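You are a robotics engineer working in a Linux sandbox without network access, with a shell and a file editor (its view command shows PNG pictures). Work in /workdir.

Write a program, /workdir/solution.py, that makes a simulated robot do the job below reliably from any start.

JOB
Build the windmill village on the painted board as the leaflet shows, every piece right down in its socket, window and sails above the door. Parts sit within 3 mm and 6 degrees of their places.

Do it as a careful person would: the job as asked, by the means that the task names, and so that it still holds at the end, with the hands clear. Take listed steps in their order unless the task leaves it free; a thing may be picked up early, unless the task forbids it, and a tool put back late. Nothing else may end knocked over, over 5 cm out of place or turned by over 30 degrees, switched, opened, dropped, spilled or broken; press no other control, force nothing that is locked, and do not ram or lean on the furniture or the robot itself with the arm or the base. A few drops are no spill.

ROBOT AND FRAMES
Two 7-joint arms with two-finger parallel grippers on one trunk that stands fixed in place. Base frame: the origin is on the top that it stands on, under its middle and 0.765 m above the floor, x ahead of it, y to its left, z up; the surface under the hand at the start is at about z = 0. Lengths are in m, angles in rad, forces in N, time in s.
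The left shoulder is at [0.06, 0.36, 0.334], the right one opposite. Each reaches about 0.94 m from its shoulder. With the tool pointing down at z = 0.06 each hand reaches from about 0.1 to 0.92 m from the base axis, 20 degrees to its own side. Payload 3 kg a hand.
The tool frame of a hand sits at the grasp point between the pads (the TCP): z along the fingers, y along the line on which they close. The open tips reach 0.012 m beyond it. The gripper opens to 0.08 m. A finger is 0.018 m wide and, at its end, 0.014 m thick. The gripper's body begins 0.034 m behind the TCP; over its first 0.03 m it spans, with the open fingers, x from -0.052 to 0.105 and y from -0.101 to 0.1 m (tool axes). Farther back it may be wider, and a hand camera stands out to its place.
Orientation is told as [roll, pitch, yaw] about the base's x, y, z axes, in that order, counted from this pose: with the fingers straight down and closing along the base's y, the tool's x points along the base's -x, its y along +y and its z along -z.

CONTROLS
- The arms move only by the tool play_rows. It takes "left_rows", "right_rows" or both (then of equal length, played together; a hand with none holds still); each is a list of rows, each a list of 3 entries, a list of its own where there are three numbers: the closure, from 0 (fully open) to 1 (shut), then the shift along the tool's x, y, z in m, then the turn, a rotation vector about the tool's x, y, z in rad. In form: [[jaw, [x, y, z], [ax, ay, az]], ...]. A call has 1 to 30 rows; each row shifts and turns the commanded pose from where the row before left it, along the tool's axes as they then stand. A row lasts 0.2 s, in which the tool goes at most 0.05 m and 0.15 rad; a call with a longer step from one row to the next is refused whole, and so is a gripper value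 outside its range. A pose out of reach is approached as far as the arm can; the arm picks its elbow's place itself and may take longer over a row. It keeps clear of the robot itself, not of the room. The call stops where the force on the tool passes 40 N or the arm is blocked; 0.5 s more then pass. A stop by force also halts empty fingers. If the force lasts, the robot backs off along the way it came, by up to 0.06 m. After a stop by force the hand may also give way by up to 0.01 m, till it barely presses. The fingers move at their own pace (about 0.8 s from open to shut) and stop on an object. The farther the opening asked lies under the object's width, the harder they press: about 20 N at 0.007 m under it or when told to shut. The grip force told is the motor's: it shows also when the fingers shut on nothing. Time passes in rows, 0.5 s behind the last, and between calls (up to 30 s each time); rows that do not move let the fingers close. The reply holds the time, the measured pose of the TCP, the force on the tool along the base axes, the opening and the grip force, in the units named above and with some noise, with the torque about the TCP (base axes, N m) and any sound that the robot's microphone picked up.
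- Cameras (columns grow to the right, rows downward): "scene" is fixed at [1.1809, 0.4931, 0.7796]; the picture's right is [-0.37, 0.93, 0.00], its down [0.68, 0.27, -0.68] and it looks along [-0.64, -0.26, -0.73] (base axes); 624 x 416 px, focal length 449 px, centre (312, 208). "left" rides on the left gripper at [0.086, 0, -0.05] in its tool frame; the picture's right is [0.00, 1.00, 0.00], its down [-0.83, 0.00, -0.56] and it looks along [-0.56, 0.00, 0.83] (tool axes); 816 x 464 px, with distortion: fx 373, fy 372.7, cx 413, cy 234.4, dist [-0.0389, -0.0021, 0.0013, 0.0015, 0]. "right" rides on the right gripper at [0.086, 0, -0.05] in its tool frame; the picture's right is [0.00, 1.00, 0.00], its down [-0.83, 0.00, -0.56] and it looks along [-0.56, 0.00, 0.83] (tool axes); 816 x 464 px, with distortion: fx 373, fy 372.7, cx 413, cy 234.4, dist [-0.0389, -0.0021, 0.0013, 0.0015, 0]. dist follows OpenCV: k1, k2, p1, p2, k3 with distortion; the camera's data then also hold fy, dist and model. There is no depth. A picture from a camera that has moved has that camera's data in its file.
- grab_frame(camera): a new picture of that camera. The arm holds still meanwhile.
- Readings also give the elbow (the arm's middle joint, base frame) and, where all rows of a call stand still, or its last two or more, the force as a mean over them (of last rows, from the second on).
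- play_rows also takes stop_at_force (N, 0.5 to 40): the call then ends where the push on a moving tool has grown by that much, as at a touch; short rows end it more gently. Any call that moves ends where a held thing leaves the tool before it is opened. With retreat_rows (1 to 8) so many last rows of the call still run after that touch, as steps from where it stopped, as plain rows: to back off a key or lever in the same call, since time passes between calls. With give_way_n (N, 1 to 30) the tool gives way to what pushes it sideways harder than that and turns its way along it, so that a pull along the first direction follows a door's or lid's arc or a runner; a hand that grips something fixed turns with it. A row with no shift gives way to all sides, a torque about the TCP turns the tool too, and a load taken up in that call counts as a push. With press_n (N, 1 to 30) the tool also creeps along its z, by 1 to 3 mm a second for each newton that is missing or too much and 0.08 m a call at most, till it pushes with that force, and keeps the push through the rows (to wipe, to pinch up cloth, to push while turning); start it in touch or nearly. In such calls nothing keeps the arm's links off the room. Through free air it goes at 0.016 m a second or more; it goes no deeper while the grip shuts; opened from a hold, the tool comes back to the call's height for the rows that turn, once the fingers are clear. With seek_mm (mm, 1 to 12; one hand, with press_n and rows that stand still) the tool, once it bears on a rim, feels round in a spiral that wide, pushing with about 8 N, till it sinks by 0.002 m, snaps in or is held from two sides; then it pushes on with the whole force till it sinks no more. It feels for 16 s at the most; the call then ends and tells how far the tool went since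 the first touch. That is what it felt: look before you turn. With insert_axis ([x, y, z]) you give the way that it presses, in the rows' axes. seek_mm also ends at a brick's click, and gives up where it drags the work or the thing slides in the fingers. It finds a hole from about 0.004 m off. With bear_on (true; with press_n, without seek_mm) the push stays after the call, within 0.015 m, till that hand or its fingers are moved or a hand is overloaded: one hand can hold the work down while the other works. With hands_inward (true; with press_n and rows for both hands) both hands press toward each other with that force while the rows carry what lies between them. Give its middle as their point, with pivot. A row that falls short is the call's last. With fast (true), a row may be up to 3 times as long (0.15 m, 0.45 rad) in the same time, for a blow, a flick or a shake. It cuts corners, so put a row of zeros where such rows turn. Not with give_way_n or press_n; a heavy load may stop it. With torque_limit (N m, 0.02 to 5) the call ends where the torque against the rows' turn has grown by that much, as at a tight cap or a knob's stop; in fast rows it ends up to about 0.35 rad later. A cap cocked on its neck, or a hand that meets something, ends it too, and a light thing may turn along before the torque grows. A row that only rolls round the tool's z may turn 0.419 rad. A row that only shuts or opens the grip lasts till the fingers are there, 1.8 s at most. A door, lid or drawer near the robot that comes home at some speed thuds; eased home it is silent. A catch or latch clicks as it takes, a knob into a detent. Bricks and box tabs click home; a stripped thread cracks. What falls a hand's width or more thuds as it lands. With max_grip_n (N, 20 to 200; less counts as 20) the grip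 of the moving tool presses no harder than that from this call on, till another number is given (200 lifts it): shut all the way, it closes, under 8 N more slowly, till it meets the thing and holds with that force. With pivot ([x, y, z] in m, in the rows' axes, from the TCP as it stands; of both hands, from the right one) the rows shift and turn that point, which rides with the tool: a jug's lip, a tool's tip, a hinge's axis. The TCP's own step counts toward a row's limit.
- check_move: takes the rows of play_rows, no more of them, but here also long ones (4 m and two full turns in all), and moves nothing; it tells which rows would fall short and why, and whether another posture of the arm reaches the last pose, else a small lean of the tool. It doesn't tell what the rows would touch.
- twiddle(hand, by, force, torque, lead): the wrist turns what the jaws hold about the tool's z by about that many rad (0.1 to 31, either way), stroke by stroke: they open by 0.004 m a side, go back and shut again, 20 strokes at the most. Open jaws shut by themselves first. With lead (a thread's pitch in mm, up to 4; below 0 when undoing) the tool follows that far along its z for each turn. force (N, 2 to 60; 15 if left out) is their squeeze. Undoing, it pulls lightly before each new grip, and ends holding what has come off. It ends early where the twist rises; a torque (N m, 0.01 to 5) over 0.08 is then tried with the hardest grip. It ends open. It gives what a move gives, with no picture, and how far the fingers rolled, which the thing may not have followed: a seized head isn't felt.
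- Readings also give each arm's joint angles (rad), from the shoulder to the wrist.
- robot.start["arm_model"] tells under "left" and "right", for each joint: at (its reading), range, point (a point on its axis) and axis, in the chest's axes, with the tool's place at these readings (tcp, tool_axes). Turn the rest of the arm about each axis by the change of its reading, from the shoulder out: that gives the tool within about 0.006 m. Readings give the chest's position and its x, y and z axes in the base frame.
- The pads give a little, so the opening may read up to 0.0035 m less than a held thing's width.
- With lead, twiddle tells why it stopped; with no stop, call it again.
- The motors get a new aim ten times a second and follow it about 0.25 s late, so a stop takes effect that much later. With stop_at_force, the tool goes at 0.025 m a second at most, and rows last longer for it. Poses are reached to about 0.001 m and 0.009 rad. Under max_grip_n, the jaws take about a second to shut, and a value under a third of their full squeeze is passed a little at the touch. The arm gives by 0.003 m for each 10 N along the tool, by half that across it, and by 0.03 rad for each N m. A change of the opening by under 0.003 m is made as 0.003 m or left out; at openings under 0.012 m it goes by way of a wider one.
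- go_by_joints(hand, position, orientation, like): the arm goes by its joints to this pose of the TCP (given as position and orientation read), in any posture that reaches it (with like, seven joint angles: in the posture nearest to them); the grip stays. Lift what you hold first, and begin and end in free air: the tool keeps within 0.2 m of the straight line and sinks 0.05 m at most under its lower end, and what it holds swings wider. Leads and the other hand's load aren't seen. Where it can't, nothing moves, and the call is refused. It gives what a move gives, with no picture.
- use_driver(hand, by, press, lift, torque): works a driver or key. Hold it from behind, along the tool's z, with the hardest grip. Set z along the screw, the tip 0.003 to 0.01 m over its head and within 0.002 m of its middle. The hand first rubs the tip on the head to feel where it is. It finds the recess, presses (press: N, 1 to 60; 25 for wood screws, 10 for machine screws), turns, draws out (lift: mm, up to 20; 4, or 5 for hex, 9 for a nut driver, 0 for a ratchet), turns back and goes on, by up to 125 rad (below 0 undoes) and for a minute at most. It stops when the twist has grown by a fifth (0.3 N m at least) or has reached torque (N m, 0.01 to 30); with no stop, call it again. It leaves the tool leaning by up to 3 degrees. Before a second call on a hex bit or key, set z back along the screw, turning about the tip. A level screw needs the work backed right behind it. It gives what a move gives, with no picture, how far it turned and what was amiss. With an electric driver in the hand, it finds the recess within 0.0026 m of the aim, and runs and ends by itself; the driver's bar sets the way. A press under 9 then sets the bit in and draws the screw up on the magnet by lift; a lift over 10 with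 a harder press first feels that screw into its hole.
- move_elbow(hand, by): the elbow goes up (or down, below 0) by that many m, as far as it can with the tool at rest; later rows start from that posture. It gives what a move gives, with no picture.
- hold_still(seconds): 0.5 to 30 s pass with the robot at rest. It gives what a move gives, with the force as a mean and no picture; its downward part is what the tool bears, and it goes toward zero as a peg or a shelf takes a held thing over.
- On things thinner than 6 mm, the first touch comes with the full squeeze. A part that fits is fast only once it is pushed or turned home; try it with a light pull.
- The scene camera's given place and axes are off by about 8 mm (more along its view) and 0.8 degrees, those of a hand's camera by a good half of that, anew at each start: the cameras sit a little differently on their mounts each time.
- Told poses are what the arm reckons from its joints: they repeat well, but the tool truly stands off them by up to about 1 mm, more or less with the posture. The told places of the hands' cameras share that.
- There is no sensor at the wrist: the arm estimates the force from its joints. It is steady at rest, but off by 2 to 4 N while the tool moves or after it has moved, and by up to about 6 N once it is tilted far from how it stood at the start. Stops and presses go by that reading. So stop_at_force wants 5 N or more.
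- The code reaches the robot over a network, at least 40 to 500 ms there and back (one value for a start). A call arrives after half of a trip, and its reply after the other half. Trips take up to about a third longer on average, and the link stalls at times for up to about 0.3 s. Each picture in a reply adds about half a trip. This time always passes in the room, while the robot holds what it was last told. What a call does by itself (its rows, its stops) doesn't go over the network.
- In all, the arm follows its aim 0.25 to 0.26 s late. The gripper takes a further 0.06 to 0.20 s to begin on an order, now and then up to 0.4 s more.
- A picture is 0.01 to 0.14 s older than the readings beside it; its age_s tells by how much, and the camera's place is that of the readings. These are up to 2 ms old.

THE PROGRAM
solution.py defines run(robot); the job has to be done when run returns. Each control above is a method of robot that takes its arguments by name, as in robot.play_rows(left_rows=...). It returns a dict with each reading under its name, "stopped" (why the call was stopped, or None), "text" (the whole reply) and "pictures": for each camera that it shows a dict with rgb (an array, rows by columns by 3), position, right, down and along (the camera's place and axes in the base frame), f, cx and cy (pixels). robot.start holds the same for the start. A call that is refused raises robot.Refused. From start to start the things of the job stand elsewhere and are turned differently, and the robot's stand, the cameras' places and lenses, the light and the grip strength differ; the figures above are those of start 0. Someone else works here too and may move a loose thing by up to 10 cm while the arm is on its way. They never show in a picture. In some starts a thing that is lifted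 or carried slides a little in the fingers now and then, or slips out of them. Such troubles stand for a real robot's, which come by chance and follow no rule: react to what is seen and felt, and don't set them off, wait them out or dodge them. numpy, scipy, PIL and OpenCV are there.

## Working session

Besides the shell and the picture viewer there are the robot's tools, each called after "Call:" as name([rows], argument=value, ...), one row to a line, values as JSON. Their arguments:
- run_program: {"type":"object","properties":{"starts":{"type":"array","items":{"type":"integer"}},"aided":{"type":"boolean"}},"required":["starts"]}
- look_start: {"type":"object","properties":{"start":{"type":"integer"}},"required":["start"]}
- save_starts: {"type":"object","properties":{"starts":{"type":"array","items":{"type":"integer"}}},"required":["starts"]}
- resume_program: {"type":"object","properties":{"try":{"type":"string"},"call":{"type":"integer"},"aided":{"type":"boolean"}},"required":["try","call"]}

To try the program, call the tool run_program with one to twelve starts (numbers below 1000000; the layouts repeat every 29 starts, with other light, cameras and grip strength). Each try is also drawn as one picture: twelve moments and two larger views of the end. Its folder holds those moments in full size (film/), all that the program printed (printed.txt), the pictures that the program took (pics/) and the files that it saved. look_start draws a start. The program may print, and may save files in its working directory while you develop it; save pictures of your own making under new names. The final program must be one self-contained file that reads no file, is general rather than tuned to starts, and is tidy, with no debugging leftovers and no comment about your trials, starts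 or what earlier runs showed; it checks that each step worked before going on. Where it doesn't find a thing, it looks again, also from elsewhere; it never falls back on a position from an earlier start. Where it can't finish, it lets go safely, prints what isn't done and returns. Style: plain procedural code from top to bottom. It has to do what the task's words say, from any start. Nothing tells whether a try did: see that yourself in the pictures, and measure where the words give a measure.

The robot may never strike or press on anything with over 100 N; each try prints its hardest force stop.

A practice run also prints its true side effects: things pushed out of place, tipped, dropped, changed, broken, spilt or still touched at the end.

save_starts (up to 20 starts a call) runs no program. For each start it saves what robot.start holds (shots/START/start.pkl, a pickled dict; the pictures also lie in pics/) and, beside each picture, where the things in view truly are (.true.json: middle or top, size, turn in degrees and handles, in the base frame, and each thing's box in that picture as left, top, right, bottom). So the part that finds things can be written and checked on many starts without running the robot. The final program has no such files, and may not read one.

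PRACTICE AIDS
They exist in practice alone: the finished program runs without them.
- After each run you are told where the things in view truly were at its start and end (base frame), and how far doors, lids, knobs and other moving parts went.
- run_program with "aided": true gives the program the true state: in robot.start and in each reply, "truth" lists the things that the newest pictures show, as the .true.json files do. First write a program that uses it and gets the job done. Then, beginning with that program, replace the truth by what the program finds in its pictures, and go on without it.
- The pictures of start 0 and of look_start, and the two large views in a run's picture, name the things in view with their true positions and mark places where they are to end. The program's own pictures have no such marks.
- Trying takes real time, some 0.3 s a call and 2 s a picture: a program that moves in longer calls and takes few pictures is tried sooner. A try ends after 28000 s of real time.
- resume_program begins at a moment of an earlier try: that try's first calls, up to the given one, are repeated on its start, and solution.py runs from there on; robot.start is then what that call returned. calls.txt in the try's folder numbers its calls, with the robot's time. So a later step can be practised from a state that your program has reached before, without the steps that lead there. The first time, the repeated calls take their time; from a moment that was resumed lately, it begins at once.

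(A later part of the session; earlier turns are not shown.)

```bash
cd /workdir && ls && md5sum solution.py && wc -l src/*.py && ls runs | tail -20 && du -sh /workdir && cat runs/046_start2928/printed.txt | tail -20 && ls runs/046_start2928 && ls runs/046_start2928/pics | wc -l
```

```text
build.sh
dev
pics
runs
shots
solution.py
src
start0
tab.py
v
b9050ef6f0fff149014fb385f8d3584e  solution.py
    86 src/a_geom.py
    83 src/b_kin.py
   180 src/c_models.py
   117 src/c_pieces.py
   232 src/d_fit.py
   185 src/e_room.py
   185 src/f_move.py
   176 src/g_board.py
   139 src/h_stereo.py
   256 src/i_find.py
   319 src/j_plan.py
   508 src/k_work.py
  2466 total
045_start131
045_start132
045_start137
045_start139
045_start140
045_start141
045_start142
045_start143
045_start144
045_start145
045_start151
045_start181
046_start141891
046_start2906
046_start2927
046_start2928
046_start597853
046_start67172
046_start801875
046_start842235
11G	/workdir
Not done: short cypress, olive tree, sail cross, stone well, well roof, stone bridge, donkey
calls.txt
film
film.png
pics
printed.txt
solution.py
1648
```

```bash
cd /workdir && cat src/j_plan.py
```

```text
# ---------------------------------------------------------------- choosing a grip

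PLAY = 13 * MM
LEAST_PLAY = 5 * MM


def openings(tools, widths, play=PLAY):
    """How far to open the jaws round a piece: wider where they close on a slope."""
    return np.minimum(OPEN, widths + play + 0.07 * abs(tools[..., 2, 1]))


def roomy_opening(room, tool, width):
    """The opening with as much play as the things beside the fingers allow."""
    choices = openings(tool, width, np.linspace(PLAY, LEAST_PLAY, 8))
    clear = above(room["fine"], 1, carry(tool, both_fingers(FINGER_FINE, choices))).min(1) > 0
    return choices[clear.argmax() if clear.any() else -1]


def lowest_over(heights, layer, tools, points, jaws=None):
    """For each tool pose, the least height over a map's layer of its points, or of a finger's at these openings."""
    lowest = np.zeros(len(tools))
    for first in range(0, len(tools), 200):
        some = slice(first, first + 200)
        local = points if jaws is None else both_fingers(points, jaws[some])
        lowest[some] = above(heights, layer, carry(tools[some], local)).min(1)
    return lowest


def clears_piece(shape, up, chosen):
    """Those of the chosen grasps that the open hand can take and leave along a direction in the piece."""
    lying = turned_up(up)
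    heights = relief(carry(lying, np.vstack([shape["points"], shape["corners"]])), MM, (1, 4), floor=-1)
    chosen = chosen[shape["grasps"][chosen, :3, 2] @ up < -0.2]
    for points in (HAND_COARSE, HAND_FINE):
        chosen = chosen[lowest_over(heights, 1, lying @ shape["grasps"][chosen], points) > 2.5 * MM]
    tools = lying @ shape["grasps"][chosen]
    jaws = openings(tools, shape["widths"][chosen]) - 4 * MM
    return chosen[lowest_over(heights, 0, tools, FINGER_FINE, jaws) > 0.7 * MM]


def crowding(job, hand, room, tools, widths):
    """A cost for how near the hand comes to other things at these poses; infinite where it would touch."""
    costs = np.zeros(len(tools))
    narrow, wide = openings(tools, widths, LEAST_PLAY), openings(tools, widths)
    closest = (1, 3) if job["tight"] else (2, 5)
    tests = [(FINGER_COARSE, narrow, 0, 1.2, np.inf), (HAND_COARSE, None, *closest, np.inf),
             (FINGER_FINE, widths, 0, 1, np.inf), (FINGER_FINE, narrow, 0, 1.2, np.inf),
             (HAND_FINE, None, *closest, np.inf), (FINGER_FINE, narrow, 1, 1.2, 10), (FINGER_FINE, wide, 1, 1.2, 1),
             (FINGER_COARSE, wide, 2, 3, 0.7), (HAND_COARSE, None, 3, 12, 1)]
    tests += [(HAND_DENSE, None, 1, 3, np.inf), (HAND_DENSE, None, 1, 6, 3), (HAND_FINE, None, 2, 3, 3)] * job["tight"]
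    for points, jaws, layer, margin, cost in tests:
        free = np.flatnonzero(np.isfinite(costs))
        lowest = lowest_over(room["fine"], layer, tools[free], points, None if jaws is None else jaws[free])
        costs[free[lowest < margin * MM]] += cost
    free = np.flatnonzero(np.isfinite(costs))
    gaps = gap_to_robot(job, hand, carry(tools[free], HAND_COARSE[::6])).min(1, initial=1)
    costs[free] += np.where(gaps > 0.015, np.clip(2 - gaps / 0.025, 0, 2), np.inf)
    return costs


def awkwardness(hand, tools):
    """The strain of the easiest posture for each tool pose; infinite out of reach."""
    costs = np.full(len(tools), np.inf)
    index, joints = postures(hand, tools, 60)
    np.minimum.at(costs, index, strain(joints))
    return costs


def stance_costs(job, hand, room, tools, widths):
    """How crowded, tilted and strained the hand is at each pose, and how like one that has failed."""
    if len(tools) > 600:
        halves = zip(np.array_split(tools, 2), np.array_split(widths, 2))
        return np.concatenate([stance_costs(job, hand, room, *half) for half in halves])
    costs = crowding(job, hand, room, tools, widths) + 2 * np.arccos(np.clip(-tools[:, 2, 2], -1, 1)) ** 2
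    for failed in job["failed"]:
        unlike = (abs(tools - failed)[:, :3] / (0.3, 0.3, 0.3, 0.02)).max((1, 2))
        costs += 3 * (unlike < 1) + 8 * (unlike < 0.3)
    costs[costs > (np.inf if job["tight"] else 20)] = np.inf
    free = np.isfinite(costs)
    costs[free] += awkwardness(hand, tools[free])
    return costs


def hover_posture(job, hand, tool, way, room, carried):
    """A posture in free air from which the tool gets to its pose against that way, or None."""
    there = best_posture(job, hand, tool[None], [0], room, gap=0.012)
    backed = np.array([shift(way * min(d, 0.05) + Z * max(0, d - 0.05)) @ tool for d in np.arange(0.03, 0.26, 0.01)])
    if there is None or above(room["fine"], 1, carry(backed[:3], HAND_COARSE)).min() < 3 * MM:
        return None
    hover = backed[in_free_air(shift(-5 * MM * Z) @ backed, room, carried)][:1]
    found = best_posture(job, hand, hover, [0], room, there[1], gap=0.012)
    if found is None or abs(found[1] - there[1]).max() > 0.9:
        return None
    if reach_to(nearer_hand(tool[:3, 3]), tool[:3, 3]) < 0.3:
        if any("no clear posture" in verdict_on(job, hand, target) for target in (tool, hover[0])):
            return None
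    return found[1]


def middle_of(job, name):
    return carry(job["poses"][name], job["kit"][name]["middle"])


def seat_of(job, name):
    """Where a piece belongs: over what it stands on as that is, and turned as the board is."""
    shape = job["kit"][name]
    if shape["on"] is None:
        return job["board"] @ shape["seat"]
    seat = job["poses"][shape["on"]] @ shape["seat"]
    return pose(job["board"][:3, :3], seat[:3, 3]) if shape["mark"] else seat


def rider_on(job, name):
    """The piece that sits in this one's socket, or None."""
    for other, T in job["poses"].items():
        if job["kit"][other]["on"] == name and norm((T - seat_of(job, other))[:3, 3]) < 0.015:
            return other
    return None


def axis_out(job, name):
    """The direction in which a piece lifts off: along its axis where it may stand in a hole."""
    T, seat = job["poses"][name], seat_of(job, name)
    if norm(T[:3, 3] - seat[:3, 3]) < 0.015 and T[:3, 2] @ seat[:3, 2] > 0.95:
        return seat[:3, 2]
    return T[:3, 2] if np.cos(12 * DEG) < T[2, 2] < np.cos(3 * DEG) else Z


def way_out(job, name, tool):
    """The hand's way out with a piece; next to a pedestal it slants away, in the plane of the pads."""
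    middle, across = middle_of(job, name), tool[:3, 1]
    outward = (middle - SHOULDER[nearer_hand(middle)]) * (1, 1, 0)
    if norm(outward) > 0.155:
        return axis_out(job, name)
    return unit(Z + 0.7 * (outward - across * (across @ outward)) / norm(outward))


def pick_costs(job, hand, name, slack=0):
    """The cost of each grasp on a piece as it lies, with the things round it taken as lower by a slack."""
    shape, T = job["kit"][name], shift(slack * Z) @ job["poses"][name]
    costs = np.full(len(shape["grasps"]), np.inf)
    chosen = clears_piece(shape, axis_out(job, name) @ T[:3, :3], np.arange(len(costs)))
    room = surroundings(job, name)
    costs[chosen] = stance_costs(job, hand, room, T @ shape["grasps"][chosen], shape["widths"][chosen])
    return costs + shape["costs"]


def pick_posture(job, hand, name, grasp, room):
    shape = job["kit"][name]
    tool = job["poses"][name] @ shape["grasps"][grasp]
    open_hand = hand_points(openings(tool, shape["widths"][grasp]))
    return hover_posture(job, hand, tool, way_out(job, name, tool), room, open_hand)


def spins_of(shape):
    return np.array([turn(Z * 2 * np.pi * k / shape["alike"]) for k in range(shape["alike"])])


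def leans_in(job, name, socket):
    """Whether a top-heavy piece stands right down in that socket, if not upright."""
    off = inv(seat_of(job, socket)) @ job["poses"][name]
    right_down = norm(off[:2, 3]) < 3 * MM and abs(off[2, 3]) < 2 * MM
    return job["kit"][name]["tippy"] and right_down and job["poses"][name][2, 2] > 0.97


def plan_seating(job, hand, name, socket, at_pick):
    """A grasp that serves both where the piece lies and in a socket, with the piece's spin there; or None."""
    shape, seat = job["kit"][name], seat_of(job, socket)
    room, whole = surroundings(job, name), surroundings(job)
    chosen = clears_piece(shape, Z, np.flatnonzero(np.isfinite(at_pick) & (shape["costs"] < ASKEW)))
    spins, leaning = spins_of(shape), leans_in(job, name, socket)
    if leaning:
        spins = spins[[norm(seat @ spins - job["poses"][name], axis=(1, 2)).argmin()]]
    spin, grasp = (grid.ravel() for grid in np.meshgrid(np.arange(len(spins)), chosen))
    spun = spins[spin] @ shape["grasps"][grasp]
    rounded = (spun + 1e-7).round(4).reshape(-1, 16) + 0
    _, first, same = np.unique(rounded, axis=0, return_index=True, return_inverse=True)
    at_seat = stance_costs(job, hand, room, seat @ spun[first], shape["widths"][grasp[first]])
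    if shape["mark"]:
        at_seat += 1.5 * (1 + spun[first, 1, 0])
    costs = at_pick[grasp] + at_seat[same]
    for _ in range(80):
        if not np.isfinite(costs).any():
            break
        k = costs.argmin()
        load = hand_points(shape["widths"][grasp[k]], shape, inv(shape["grasps"][grasp[k]]))
        joints = pick_posture(job, hand, name, grasp[k], whole)
        if joints is None:
            at_pick[grasp[k]] = costs[grasp == grasp[k]] = np.inf
        elif hover_posture(job, hand, seat @ spun[k], seat[:3, 2], room, load) is None:
            costs[same == same[k]] = np.inf
        else:
            return {"grasp": grasp[k], "joints": joints, "socket": socket, "spin": spins[spin[k]], "leaning": leaning}
    return None


def builder(job):
    """The hand nearer to the board."""
    return nearer_hand(job["board"][:3, 3])


def builder_alone(job):
    """The job as it stands once the other arm has folded up."""
    return dict(job, reading={**job["reading"], HANDS[builder(job) == "left"] + "_joint angles": FOLDED})


def builder_reaches(job, spot, room):
    tools = np.array([shift(spot + 0.03 * Z) @ turn(Z * a * DEG) @ pose(FINGERS_DOWN) for a in range(0, 360, 45)])
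    return best_posture(builder_alone(job), builder(job), tools, np.zeros(len(tools)), room, gap=0.035) is not None


def free_spots(job, hand, room, radius):
    """Places on the bare table with that much room round them, but for low rims; the handiest first."""
    spots = carry(job["board"], box(np.arange(-0.5, 0.5, 0.01), np.arange(-0.4, 0.3, 0.01), (0,))) * (1, 1, 0)
    tops, corner, cell = room["fine"]["layers"][0].max(2), room["fine"]["corner"], room["fine"]["cell"]
    things = (corner + np.argwhere(tops > height) * cell for height in (6 * MM, 0.02, 0.06))
    ground, space, elbow_room = (cKDTree(points).query(spots[:, :2], [12])[0][:, 0] for points in things)
    seen = np.vstack([job["clutter"], carry(job["board"], BOARD_POINTS)])[:, :2]
    ways = lathe([(1, 0)], 24)[:, :2]
    inside = (np.percentile(seen @ ways.T, 99.5, axis=0) - spots[:, :2] @ ways.T).min(1)
    costs = (norm(spots - job["board"][:3, 3], axis=1) - 3 * np.minimum(ground, 0.11) - 2 * np.minimum(inside, 0.12)
             - 3 * np.minimum(elbow_room, 0.18) + 0.1 * (ground < radius))
    for side in (hand, builder(job)):
        reach = norm(spots[:, :2] - SHOULDER[side][:2], axis=1)
        costs += 2 * np.maximum(0, abs(reach - 0.5) - 0.13) + 10 * np.maximum(0, reach - 0.81)
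    kept = []
    for k in np.argsort(costs):
        roomy = ground[k] > min(radius, 0.05) and space[k] > radius and inside[k] > 0.06
        if roomy and all(norm(spots[k] - other) > 0.065 for other in kept):
            kept.append(spots[k])
    usable = (spot for spot in kept if hand == builder(job) or builder_reaches(job, spot, room))
    return list(itertools.islice(usable, 8))


def ways_to_lay(shape, grasps, at_pick):
    """Poses on the table that the hand can give a piece: (grasps, poses, costs), cheap where it ends upright."""
    leans = np.array([pose(FINGERS_DOWN) @ turn(Y * a * DEG) for a in np.arange(-75, 76, 7.5)])
    lean, grasp = (grid.ravel() for grid in np.meshgrid(np.arange(len(leans)), np.flatnonzero(np.isfinite(at_pick))))
    laid = leans[lean] @ inv(grasps[grasp])
    lowest = (laid[:, 2, :3] @ shape["hull"].T).min(1) + laid[:, 2, 3]
    laid[:, :3, 3] -= np.c_[carry(laid, shape["middle"][None])[:, 0, :2], lowest]
    under_hand = np.minimum(carry(leans, HAND_FINE)[..., 2].min(1) - 8 * MM,
                            carry(leans, FINGER_FINE)[..., 2].min(1) - 3 * MM)
    up = UPS.query(laid[:, 2, :3])[1]
    rest = shape["rest"][up]
    tipping = np.arccos(np.clip((laid[:, 2, :3] * UPS.data[rest]).sum(1), -1, 1))
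    costs = (at_pick[grasp] + 2 * np.arccos(-leans[lean, 2, 2]) ** 2 + 12 * np.arccos(UPS.data[rest, 2])
             + 5 * tipping + 150 * (shape["heights"][up] - shape["heights"][rest]))
    return grasp, laid, np.where(under_hand[lean] < lowest, np.inf, costs)


def resting_plans(job, hand, name, grasps, widths, at_pick):
    """Yields ways to lay the piece on a free spot with one of these grasps, the most nearly upright first."""
    shape, joints = job["kit"][name], None
    room, whole = surroundings(job, name), surroundings(job)
    spots = free_spots(job, hand, room, shape["radius"] + 5 * MM)
    if not spots or not np.isfinite(at_pick).any():
        return
    grasp, laid, costs = ways_to_lay(shape, grasps, at_pick)
    places = np.array([shift(spot) @ turn(Z * a * DEG) for spot in spots for a in range(0, 360, 30)])
    for _ in range(150):
        k = costs.argmin()
        if np.isinf(costs[k]):
            break
        costs[k] = np.inf
        if not job["held"]:
            if not len(clears_piece(dict(shape, grasps=grasps), laid[k, 2, :3], grasp[k:k + 1])):
                continue
            joints = pick_posture(job, hand, name, grasp[k], whole)
            if joints is None:
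                costs[grasp == grasp[k]] = np.inf
                continue
        poses, held = places @ laid[k], grasps[grasp[k]]
        there = stance_costs(job, hand, room, poses @ held, np.full(len(poses), widths[grasp[k]]))
        there += np.arange(len(poses)) // 12 * 0.2 + job["chance"].random(len(poses))
        there += 5 * (lowest_over(room["fine"], 1, poses, shape["hull"]) < -4 * MM)
        load = hand_points(widths[grasp[k]], shape, inv(held))
        for n in np.argsort(there)[:20]:
            if np.isfinite(there[n]) and hover_posture(job, hand, poses[n] @ held, Z, room, load) is not None:
                yield {"grasp": grasp[k], "joints": joints, "socket": None, "pose": poses[n], "leaning": False}


def plan_to_socket(job, hand, name, at_pick):
    """A plan that takes a piece to its seat, or a lying tree to a free hole where it can be gripped anew; or None."""
    spare = [tree for tree in TREES if name in TREES and tree != name and tree not in job["seated"]]
    for socket in [name] + spare * int(job["poses"][name][2, 2] < 0.9):
        plan = plan_seating(job, hand, name, socket, at_pick)
        if plan:
            return plan
    return None


def leads_on(job, name, T):
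    """Whether a piece that is laid down at this pose could be taken to a socket from there."""
    later = dict(builder_alone(job), poses={**job["poses"], name: settled(job["kit"][name], T)})
    return plan_to_socket(later, builder(job), name, pick_costs(later, builder(job), name)) is not None


def plan_move(job, hand, name, seating=True):
    """The next move for a piece: into a socket, else to where it can be gripped anew; or None.

    The margins round the hand are cut down only where nothing else leads on."""
    shape, aside = job["kit"][name], None
    for slack in (0, 2.5 * MM):
        for trial in (job, dict(job, tight=True)):
            at_pick = pick_costs(trial, hand, name, slack)
            plan = seating and name not in job["unmarked"] and plan_to_socket(trial, hand, name, at_pick)
            if plan:
                return plan
            rests = resting_plans(trial, hand, name, shape["grips"], shape["widths"], at_pick)
            for plan in itertools.islice(rests, 40):
                if leads_on(trial, name, plan["pose"]):
                    return plan
                aside = aside or plan
        if aside:
            break
    return aside
```

```bash
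cd /workdir && cat src/k_work.py
```

```text
# ---------------------------------------------------------------- looking closely

GLIMPSED, SEEN, SURE = 0.52, 0.62, 0.74  # scores of a fit


def neighbours(job, name, point):
    """The board and the other pieces that may hide something near a point."""
    return [(BOARD_BULK, job["board"])] + [(job["kit"][other], T) for other, T in job["poses"].items()
                                           if other != name and norm(T[:3, 3] - point) < 0.2]


def move_board(job, board):
    """Takes a new pose of the board, and with it of all that stands on it."""
    for name, T in job["poses"].items():
        if (abs(carry(inv(job["board"]), T[:3, 3])[:2]) < BOARD_HALF * MM).all():
            job["poses"][name] = board @ inv(job["board"]) @ T
    job["board"] = board


def follow_board(job, view):
    seen = board_seen(job, view)
    if seen is not None:
        move_board(job, seen)
    return seen is not None


def tied_to_board(job, view):
    """The view with its pose taken from the board's paint, where that shows."""
    seen = board_seen(job, view)
    if seen is None:
        return view
    change = job["board"] @ inv(seen)
    return dict(view, pose=change @ view["pose"], tool=change @ view["tool"],
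                fingers=[(shape, change @ T) for shape, T in view["fingers"]])


def find_board(job, hand):
    """Looks at the whole board from above, in case that it has been moved."""
    for distance in (0.28, 0.38):
        cameras = camera_poses(job["board"][:3, 3], bearings((60, 75, 90)), (distance,))
        if bring_camera(job, hand, cameras, 8 * (1 + cameras[:, 2, 2]), surroundings(job)):
            view = snap(job, hand)
            if follow_board(job, view):
                return True
            seen = board_seen(dict(job, board=spot_board(view, job["board"][:3, 3], 0.3)[0]), view, 30)
            if seen is not None:
                move_board(job, seen)
                return follow_board(job, view)
    return False


def view_from_new_side(job, hand, name, views):
    """One more close view of a piece, from a side that these views leave out; or None."""
    shape, T = job["kit"][name], job["poses"][name]
    middle = carry(T, shape["middle"])
    near = 0.11 + 1.2 * shape["radius"]
    ways = np.array(bearings((35, 50, 65), 30))
    costs = 1.5 * abs(ways[:, 2] + 0.7)
    overlap = 0 if name in job["unmarked"] else 0.45
    for view in views:
        costs += 4 * np.maximum(0, ways @ unit(middle - view["pose"][:3, 3]) - overlap)
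    if shape["mark"] and not views:
        costs -= ways @ T[:3, 1]
    for other in neighbours(job, name, middle):
        costs += [4 * hidden_by(*other, middle - near * way, carry(T, shape["points"][:30])).mean() for way in ways]
    cameras = camera_poses(middle, ways, (near, near + 0.05, near + 0.12), range(0, 360, 45))
    costs = np.repeat(costs, len(cameras) // len(ways)) + 12 * norm(cameras[:, :3, 3] - middle, axis=1)
    if not bring_camera(job, hand, cameras, 3 * costs, surroundings(job)):
        return None
    view = snap(job, hand)
    return tied_to_board(job, view) if (abs(carry(inv(job["board"]), middle)[:2]) < BOARD_HALF * MM).all() else view


def level_ground(job, name):
    """Takes the grain out of the heights round a piece, as its lowest point tells what it rests on."""
    shape, T, clutter = job["kit"][name], job["poses"][name], job["clutter"]
    ground = max(0, carry(T, shape["hull"])[:, 2].min())
    near = norm(clutter[:, :2] - carry(T, shape["middle"])[:2], axis=1) < shape["radius"] + 0.04
    clutter[near & (abs(clutter[:, 2] - ground - 1.25 * MM) < 1.25 * MM), 2] = ground


def measure(job, name, views):
    """A piece's pose in these views, allowing that it has leaned over or spun on its peg: (pose, score)."""
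    shape, was = job["kit"][name], job["poses"][name]
    others = neighbours(job, name, was[:3, 3])
    spins = name == "sail cross"
    guesses = [was @ turn(way) for way in lathe([(9 * DEG, 0)], 8) if shape["tippy"]]
    guesses += [was @ turn(Z * a * DEG) for a in range(-40, 41, 10) if spins]
    prior = belief(was, was @ shift(shape["middle"]), 3, (6, 6, 25 if spins else 6))
    T = best_fit(shape, views, prior, others, job["chance"], 8 * len(views) - 8, guesses)[0]
    if shape["mark"] and name not in job["seated"]:
        T, clarity = face_mark(shape, T, views, others)
        (job["unmarked"].discard if clarity > 0.2 else job["unmarked"].add)(name)
    prior = belief(T, T, 1.5, (2, 2, 5)) if shape["mark"] else loose_belief(shape, T, 2, 3)
    moved = best_fit(shape, views, prior, others, job["chance"], 4)
    if name not in job["seated"]:
        return moved
    still = best_fit(shape, views, loose_belief(shape, was, 0.5, 0.7), others, job["chance"], 2)
    built_over = rider_on(job, name) not in (None, "sail cross")
    return moved if moved[1] > still[1] + (0.1 if built_over else 0.03) else still


def rooted(job, name, T):
    """A tree's pose with its peg in the socket, if it stands there: the crown's place tells the lean best."""
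    crown = job["kit"][name]["points"].mean(0)
    seat = seat_of(job, name)
    top = carry(inv(seat) @ T, crown)
    if norm(top[:2]) > 0.2 * crown[2] or abs(top[2] - crown[2]) > 3 * MM or T[2, 2] < 0.95:
        return T
    lean = inv(turned_up(seat[:3, :3] @ unit(top))) @ turned_up(T[:3, 2])
    return shift(carry(T, crown)) @ lean @ pose(T[:3, :3]) @ shift(-crown)


def note_pose(job, name, T):
    """Takes a new pose of a piece, and with it of those that it carries."""
    rider = rider_on(job, name)
    if rider:
        note_pose(job, rider, T @ inv(job["poses"][name]) @ job["poses"][rider])
    job["poses"][name] = T


def look_closely(job, hand, name):
    """Measures a piece's pose from two sides, or from more while in doubt.

    Gives False if it is not there, and None if this hand can't get to look."""
    views, score = [], 0
    for _ in range(5):
        view = view_from_new_side(job, hand, name, views)
        if view is None:
            break
        views.append(view)
        if len(views) < 2:
            continue
        T, score = measure(job, name, views)
        if score > SEEN:
            note_pose(job, name, rooted(job, name, T) if name in TREES else T)
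            level_ground(job, name)
            job["refuted"][name].clear()
        if (score > SURE or len(views) > 2) and (score < SEEN or name not in job["unmarked"]):
            break
    return bool(score > SEEN) if len(views) > 1 else None


def seat_error(job, name):
    """How far a piece is from its seat: (sideways, along the socket, angle)."""
    shape = job["kit"][name]
    off = inv(seat_of(job, name)) @ job["poses"][name]
    angle = min(norm(turn_of(off @ spin)) for spin in spins_of(shape))
    return norm(off[:2, 3]), off[2, 3], np.arccos(min(1, off[2, 2])) if shape["alike"] == ROUND else angle


def sits_well(job, name):
    """Whether a piece is in its place, with more to spare when it has just been set. The sails droop on their axle."""
    aside, proud, angle = seat_error(job, name)
    limit = 5 if name in job["seated"] or name == "sail cross" else 3.5
    return aside < 2.5 * MM and abs(proud) < 2 * MM and angle < limit * DEG


# ---------------------------------------------------------------- picking up and setting down

TOUCH = 7
OVERSHOOT = 6 * MM
TRIES = 20


def see_held(job, view, askew=False):
    """Measures how the piece sits in the fingers, as it may have slid, or turned while they closed askew."""
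    held = job["held"]
    shape, T = job["kit"][held["name"]], view["tool"] @ held["pose"]
    sliding = belief(T, view["tool"], (4, 0.7, 4), (3, 8, 4))
    followed = follow_skin(shape, *held["first seen"], view, sliding) if shape["ragged"] else None
    if followed is not None:
        held["pose"] = inv(view["tool"]) @ followed
        return True
    others = neighbours(job, held["name"], T[:3, 3])
    still = best_fit(shape, [view], belief(T, view["tool"], 0.5, 1.5), others, job["chance"], 1)
    slid = best_fit(shape, [view], sliding, others, job["chance"], 12)
    if askew or slid[1] < SEEN:
        swinging = belief(T, view["tool"], (7, 1, 7), 15 if askew else (5, 22, 8))
        swung = best_fit(shape, [view], swinging, others, job["chance"], 40)
        slid = swung if swung[1] > slid[1] + 0.06 else slid
    T, score = slid if slid[1] > still[1] + 0.04 else still
    held["pose"] = inv(view["tool"]) @ T
    return score > GLIMPSED


def back_off(job, hand, way):
    glide(job, hand, shift(0.035 * way) @ job["aim"][hand], 0.008)


def approach(job, hand, name, seating):
    """Plans a piece's next move and brings the open hand over its grip. Gives the plan, or None."""
    shape, room = job["kit"][name], surroundings(job)
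    for _ in range(6):
        plan = plan_move(job, hand, name, seating)
        if plan is None:
            break
        tool = job["poses"][name] @ shape["grasps"][plan["grasp"]]
        set_jaws(job, hand, roomy_opening(surroundings(job, name), tool, shape["widths"][plan["grasp"]]))
        if travel(job, hand, plan["joints"], room) and "fall short" not in verdict_on(job, hand, tool):
            return plan
        job["failed"].append(tool)
    return None


def take_hold(job, hand, name, grasp, way):
    """Comes in against that way and grips a piece, after a last look that it still lies there."""
    shape, wide = job["kit"][name], job["opening"][hand]
    hold, width = shape["grasps"][grasp], shape["widths"][grasp]
    others = neighbours(job, name, job["poses"][name][:3, 3])
    prior = loose_belief(shape, job["poses"][name], 0.7, 0.3)
    T, score = best_fit(shape, [snap(job, hand)], prior, others, job["chance"], 3)
    if score < GLIMPSED:
        return False
    glide(job, hand, shift(way * (way @ (job["aim"][hand] - T @ hold)[:3, 3])) @ T @ hold)
    if glide(job, hand, T @ hold, 0.005, stop_at_force=TOUCH + 2) and settle(job, hand, T @ hold):
        view = snap(job, hand)
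        T = fit_edges(shape, T, [view], loose_belief(shape, T, 0.5, 0.2), others, (5, 3))[0]
        gripped = set_jaws(job, hand, 0)
        if max(1.5 * MM, width - (20 if shape["costs"][grasp] >= ASKEW else 6) * MM) < gripped < width + 6 * MM:
            turned = T @ hold @ inv(shape["grips"][grasp])
            job["held"] = {"hand": hand, "name": name, "pose": inv(tool_pose(job, hand)) @ turned, "width": gripped,
                           "first seen": (T, view)}
            del job["poses"][name]
            return True
        set_jaws(job, hand, max(wide, gripped + PLAY))
    job["failed"].append(T @ hold)
    back_off(job, hand, way)
    return False


def let_go(job, way):
    """Opens the jaws as far as there is room and draws the hand back."""
    held = job["held"]
    tool = tool_pose(job, held["hand"])
    wide = roomy_opening(surroundings(job), tool, held["width"] + MM)
    job["poses"][held["name"]] = tool @ held["pose"]
    if not holding(job):
        lose(job, held["name"], tool @ held["pose"])
    job["held"] = None
    set_jaws(job, held["hand"], wide)
    back_off(job, held["hand"], way)


def carry_over(job, goal, way):
    """Brings the held piece to free air over a goal, allowing that it has turned a little in the fingers."""
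    hand, room = job["held"]["hand"], surroundings(job)
    for lean in (0, 2 * DEG, -2 * DEG):
        tool = goal @ inv(job["held"]["pose"]) @ turn(Y * lean)
        joints = hover_posture(job, hand, tool, way, room, carried_points(job, hand))
        if joints is not None:
            return travel(job, hand, joints, room) and holding(job)
    return False


def lay_down(job, goal):
    """Lowers the held piece onto the table till it touches."""
    held = job["held"]
    hand, name = held["hand"], held["name"]
    if not carry_over(job, goal, Z):
        return False
    tool = goal @ inv(held["pose"])
    see_held(job, snap(job, hand))
    tool = shift(-Z * carry(tool @ held["pose"], job["kit"][name]["hull"])[:, 2].min()) @ tool
    if glide(job, hand, shift(Z * 4 * MM) @ tool, 0.005, stop_at_force=TOUCH + 2):
        glide(job, hand, shift(-Z * MM) @ tool, 0.001, stop_at_force=TOUCH)
    let_go(job, Z)
    if name in job["poses"]:
        job["poses"][name] = settled(job["kit"][name], job["poses"][name])
    return True


def put_down_here(job):
    """Lowers the held piece till it rests on whatever is under it."""
    hand = job["held"]["hand"]
    if holding(job):
        glide(job, hand, shift(-Z * job["aim"][hand][2, 3]) @ job["aim"][hand], 0.003, stop_at_force=TOUCH)
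    let_go(job, Z)


def line_up(job, plan, offset):
    """Steers the held piece by sight to an offset from its seat."""
    held = job["held"]
    hand = held["hand"]
    for _ in range(4):
        target = seat_of(job, plan["socket"]) @ shift(offset) @ plan["spin"] @ inv(held["pose"])
        change = inv(tool_pose(job, hand) @ held["pose"]) @ target @ held["pose"]
        if norm(change[:3, 3]) < 0.5 * MM and norm(turn_of(change)) < 0.8 * DEG:
            break
        if norm(change[:3, 3]) > 5 * MM and not glide(job, hand, target, 0.005, stop_at_force=TOUCH + 2):
            return False
        settle(job, hand, target)
        view = snap(job, hand)
        follow_board(job, view)
        if not holding(job) or not see_held(job, view):
            return False
    return True


def way_left(job, seat):
    """How far the held piece still has to go along its socket."""
    return (tool_pose(job, job["held"]["hand"]) @ job["held"]["pose"] - seat)[:3, 3] @ seat[:3, 2]


def advance(job, seat, left):
    """Moves the held piece along its socket till so much way is left or it touches, and takes a picture."""
    hand = job["held"]["hand"]
    glide(job, hand, shift(seat[:3, 2] * (left - way_left(job, seat))) @ job["aim"][hand], 0.0012, stop_at_force=TOUCH)
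    return snap(job, hand)


def lower_in(job, seat):
    """Lowers the held piece till it touches; False if that is on the socket's rim.

    Once the well roof stands, which a jolt may tip, pieces stop just short of the socket's floor."""
    see_held(job, advance(job, seat, 2 * MM if "well roof" in job["seated"] else -OVERSHOOT))
    return way_left(job, seat) < job["kit"][job["held"]["name"]]["depth"] - 3.5 * MM


def slide_in(job, seat):
    """Slides the sails' axle in. The mill would tip before any force is felt, so its roof is watched instead."""
    held = job["held"]
    shape = job["kit"][held["name"]]

    def roof_at(left, prior):
        view = tied_to_board(job, advance(job, seat, left))
        sails = (shape, view["tool"] @ held["pose"])
        return best_fit(job["kit"][shape["on"]], [view], prior, [sails], job["chance"], 6)[0]

    roof = job["poses"][shape["on"]]
    yielding = belief(roof, seat, (0.3, 0.3, 2.5), 0.3)
    for left in np.array([0.85, 0.65, 0.4, 0.2]) * shape["depth"]:
        if departure(yielding, roof_at(left, yielding))[2] < -2 * MM:
            nudged = belief(roof, roof, (0.7, 0.7, 0.1), (0.1, 0.1, 3))
            job["poses"][shape["on"]] = roof_at(shape["depth"] + 2 * MM, nudged)
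            return False
    advance(job, seat, 0)
    return True


def bring_to_socket(job, plan):
    """Brings the held piece over its socket; False if it has slid so that the hand would not fit there."""
    held = job["held"]
    hand = held["hand"]
    for _ in range(3):
        seat = seat_of(job, plan["socket"]) @ plan["spin"]
        expected = seat @ inv(held["pose"])
        if not carry_over(job, seat, seat[:3, 2]):
            return False
        view = snap(job, hand)
        if not see_held(job, view) or not (follow_board(job, view) or find_board(job, hand)):
            return False
        tool = seat_of(job, plan["socket"]) @ plan["spin"] @ inv(held["pose"])
        if norm((tool - expected)[:3, 3]) < 6 * MM and norm((view["tool"] - tool_pose(job, hand))[:3, 3]) < 2 * MM:
            points = np.vstack([HAND_FINE, both_fingers(FINGER_FINE, np.float64(held["width"] + LEAST_PLAY))])
            return above(surroundings(job)["fine"], 0, carry(tool, points)).min() > -2 * MM
    return False


def insert(job, plan):
    """Sets the held piece into its socket, trying a little to each side if it lands on the rim.

    A top-heavy piece is let go just clear of the socket's walls and floor, as it tips when it is under strain."""
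    hand, shape = job["held"]["hand"], job["kit"][job["held"]["name"]]
    if not bring_to_socket(job, plan):
        return False
    way = seat_of(job, plan["socket"])[:3, 2]
    for aside in np.vstack([np.zeros((2, 3)), lathe([(1.5 * MM, 0)], 4), lathe([(2.8 * MM, 0)], 6)]):
        if not line_up(job, plan, aside + Z * (shape["depth"] + 4 * MM)):
            break
        seat = seat_of(job, plan["socket"])
        if (lower_in if way[2] > 0.9 else slide_in)(job, seat):
            if shape["tippy"] and way[2] > 0.9:
                line_up(job, plan, aside + Z * (way_left(job, seat) + 1.6 * MM))
            let_go(job, way)
            return True
        glide(job, hand, shift(way * 6 * MM) @ job["aim"][hand], 0.003)
    back_off(job, hand, way)
    return False


def stand_up(job, plan, T):
    """Turns the held piece, which leans in its socket at that pose, upright about its foot."""
    hand, seat = job["held"]["hand"], seat_of(job, plan["socket"])
    upright = shift(Z * ((T - seat)[2, 3] + 0.3 * MM)) @ seat @ plan["spin"]
    settle(job, hand, upright @ inv(T) @ tool_pose(job, hand))
    let_go(job, Z)


def move_piece(job, hand, name, plan):
    """Carries out a plan. A piece that can't be set down as planned is laid aside; one that slips out is sought."""
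    shape, came_from = job["kit"][name], job["poses"][name]
    tool = came_from @ shape["grasps"][plan["grasp"]]
    way = way_out(job, name, tool)
    job["moves"] += 1
    if not take_hold(job, hand, name, plan["grasp"], way):
        return
    if plan["leaning"]:
        stand_up(job, plan, came_from)
        return
    see_held(job, snap(job, hand), shape["costs"][plan["grasp"]] >= ASKEW)
    back_off(job, hand, way)
    if insert(job, plan) if plan["socket"] else lay_down(job, plan["pose"]):
        return
    job["failed"].append(tool)
    held = job["held"]
    if holding(job):
        aside = next(resting_plans(job, hand, name, inv(held["pose"])[None], [held["width"]], np.zeros(1)), None)
        if (aside and lay_down(job, aside["pose"])) or lay_down(job, came_from):
            return
    put_down_here(job)


def make_move(job, hand, name, seating=True):
    """Moves a piece toward its seat, or first lays aside the uppermost one on it; False if there is no way."""
    rider = rider_on(job, name)
    if rider:
        return look_closely(job, hand, rider) and make_move(job, hand, rider, False)
    plan = approach(job, hand, name, seating)
    if plan:
        job["seated"].discard(name)
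        move_piece(job, hand, name, plan)
    return bool(plan)


def set_piece(job, name):
    """Looks, moves and looks again till a piece is seen to sit in its place.

    A first look that differs from what was known is checked before anything is moved."""
    for attempt in range(TRIES + 1):
        if name not in job["poses"] and not search(job, name):
            return False
        was, place, stretch = job["poses"][name], middle_of(job, name), 0.9 if attempt else 0.75
        board = job["board"][:3, 3]
        hands = sorted(HANDS, key=lambda hand: reach_to(hand, board) + 5 * max(stretch, reach_to(hand, place)))
        looks = (look_closely(job, hand, name) for hand in hands if make_ready(job, hand))
        if not next((there for there in looks if there is not None), False):
            job["refuted"][name].append(job["poses"][name])
            lose(job, name, job["poses"][name])
        elif sits_well(job, name):
            job["seated"].add(name)
            return True
        elif attempt == 0 and name in job["seated"]:
            note_pose(job, name, was)
        elif attempt == 0 and norm(middle_of(job, name) - place) > 8 * MM:
            lose(job, name, job["poses"][name])
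        elif attempt < TRIES and not any(make_ready(job, hand) and make_move(job, hand, name) for hand in hands):
            survey_round(job, place)
    return False


# ---------------------------------------------------------------- the job

def lift_hands(job):
    """Lifts the hands and draws the right one in; from its outer side it comes high over what may stand between."""
    glide(job, "left", shift(Z * (0.38 - job["aim"]["left"][2, 3])) @ job["aim"]["left"])
    (x, y, _), turned = job["aim"]["right"][:3, 3], joints_of(job, "right")[0]
    if y < SHOULDER["right"][1] - 0.15:
        swing(job, "right", np.r_[turned, RAISED[1:]])
        swing(job, "right", np.r_[0.15, RAISED[1:]])
    else:
        glide(job, "right", pose(FINGERS_DOWN, (x, max(y, -0.25), 0.38)))
    glide(job, "right", pose(FINGERS_DOWN, SHOULDER["right"] + (0.26, 0.15, 0.1)))


def begin(robot):
    """All that is known of the job, as the first readings and the scene camera tell it."""
    job = {"robot": robot, "reading": robot.start, "chance": np.random.default_rng(0), "kit": build_kit(),
           "working": None, "held": None, "opening": dict.fromkeys(HANDS, OPEN), "mount": {}, "gain": {},
           "poses": {}, "lost": {}, "seated": set(), "unmarked": set(),
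           "moves": 0, "bumps": [], "failed": [], "tight": False,
           "clutter": np.zeros((0, 3)), "tall": np.zeros((0, 3)), "hanging": np.zeros((0, 3))}
    job["refuted"] = {name: [] for name in job["kit"]}
    job["aim"] = {hand: tool_pose(job, hand) for hand in HANDS}
    job["camera"] = {hand: inv(job["aim"][hand]) @ view_of(robot.start["pictures"][hand])["pose"] for hand in HANDS}
    job["board"] = spot_board(view_of(robot.start["pictures"]["scene"]), (0.55, 0), 0.55)[0]
    round_board = box(np.arange(-0.55, 0.55, 0.01), np.arange(-0.4, 0.1, 0.01), (0,))
    job["unseen"] = carry(job["board"], round_board) * (1, 1, 0)
    return job


def build(job):
    """Sets the pieces in order, then checks them all till a round needs no move. Gives those that are not done."""
    for _ in range(4):
        moves, undone = job["moves"], []
        for name, shape in job["kit"].items():
            waits = undone and (name not in job["seated"] or shape["on"] in undone)
            if waits or not set_piece(job, name):
                undone.append(name)
        if job["moves"] == moves:
            break
    return undone


def run(robot):
    job = begin(robot)
    try:
        lift_hands(job)
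        look_around(job, "left")
        undone = build(job)
    except (robot.Refused, cv2.error, np.linalg.LinAlgError) as trouble:
        print("Can't go on:", trouble)
        undone = [name for name in job["kit"] if name not in job["seated"]]
        if job["held"]:
            put_down_here(job)
    for hand in HANDS:
        park(job, hand)
    print("Not done: " + ", ".join(undone) if undone else "The village is built.")
```

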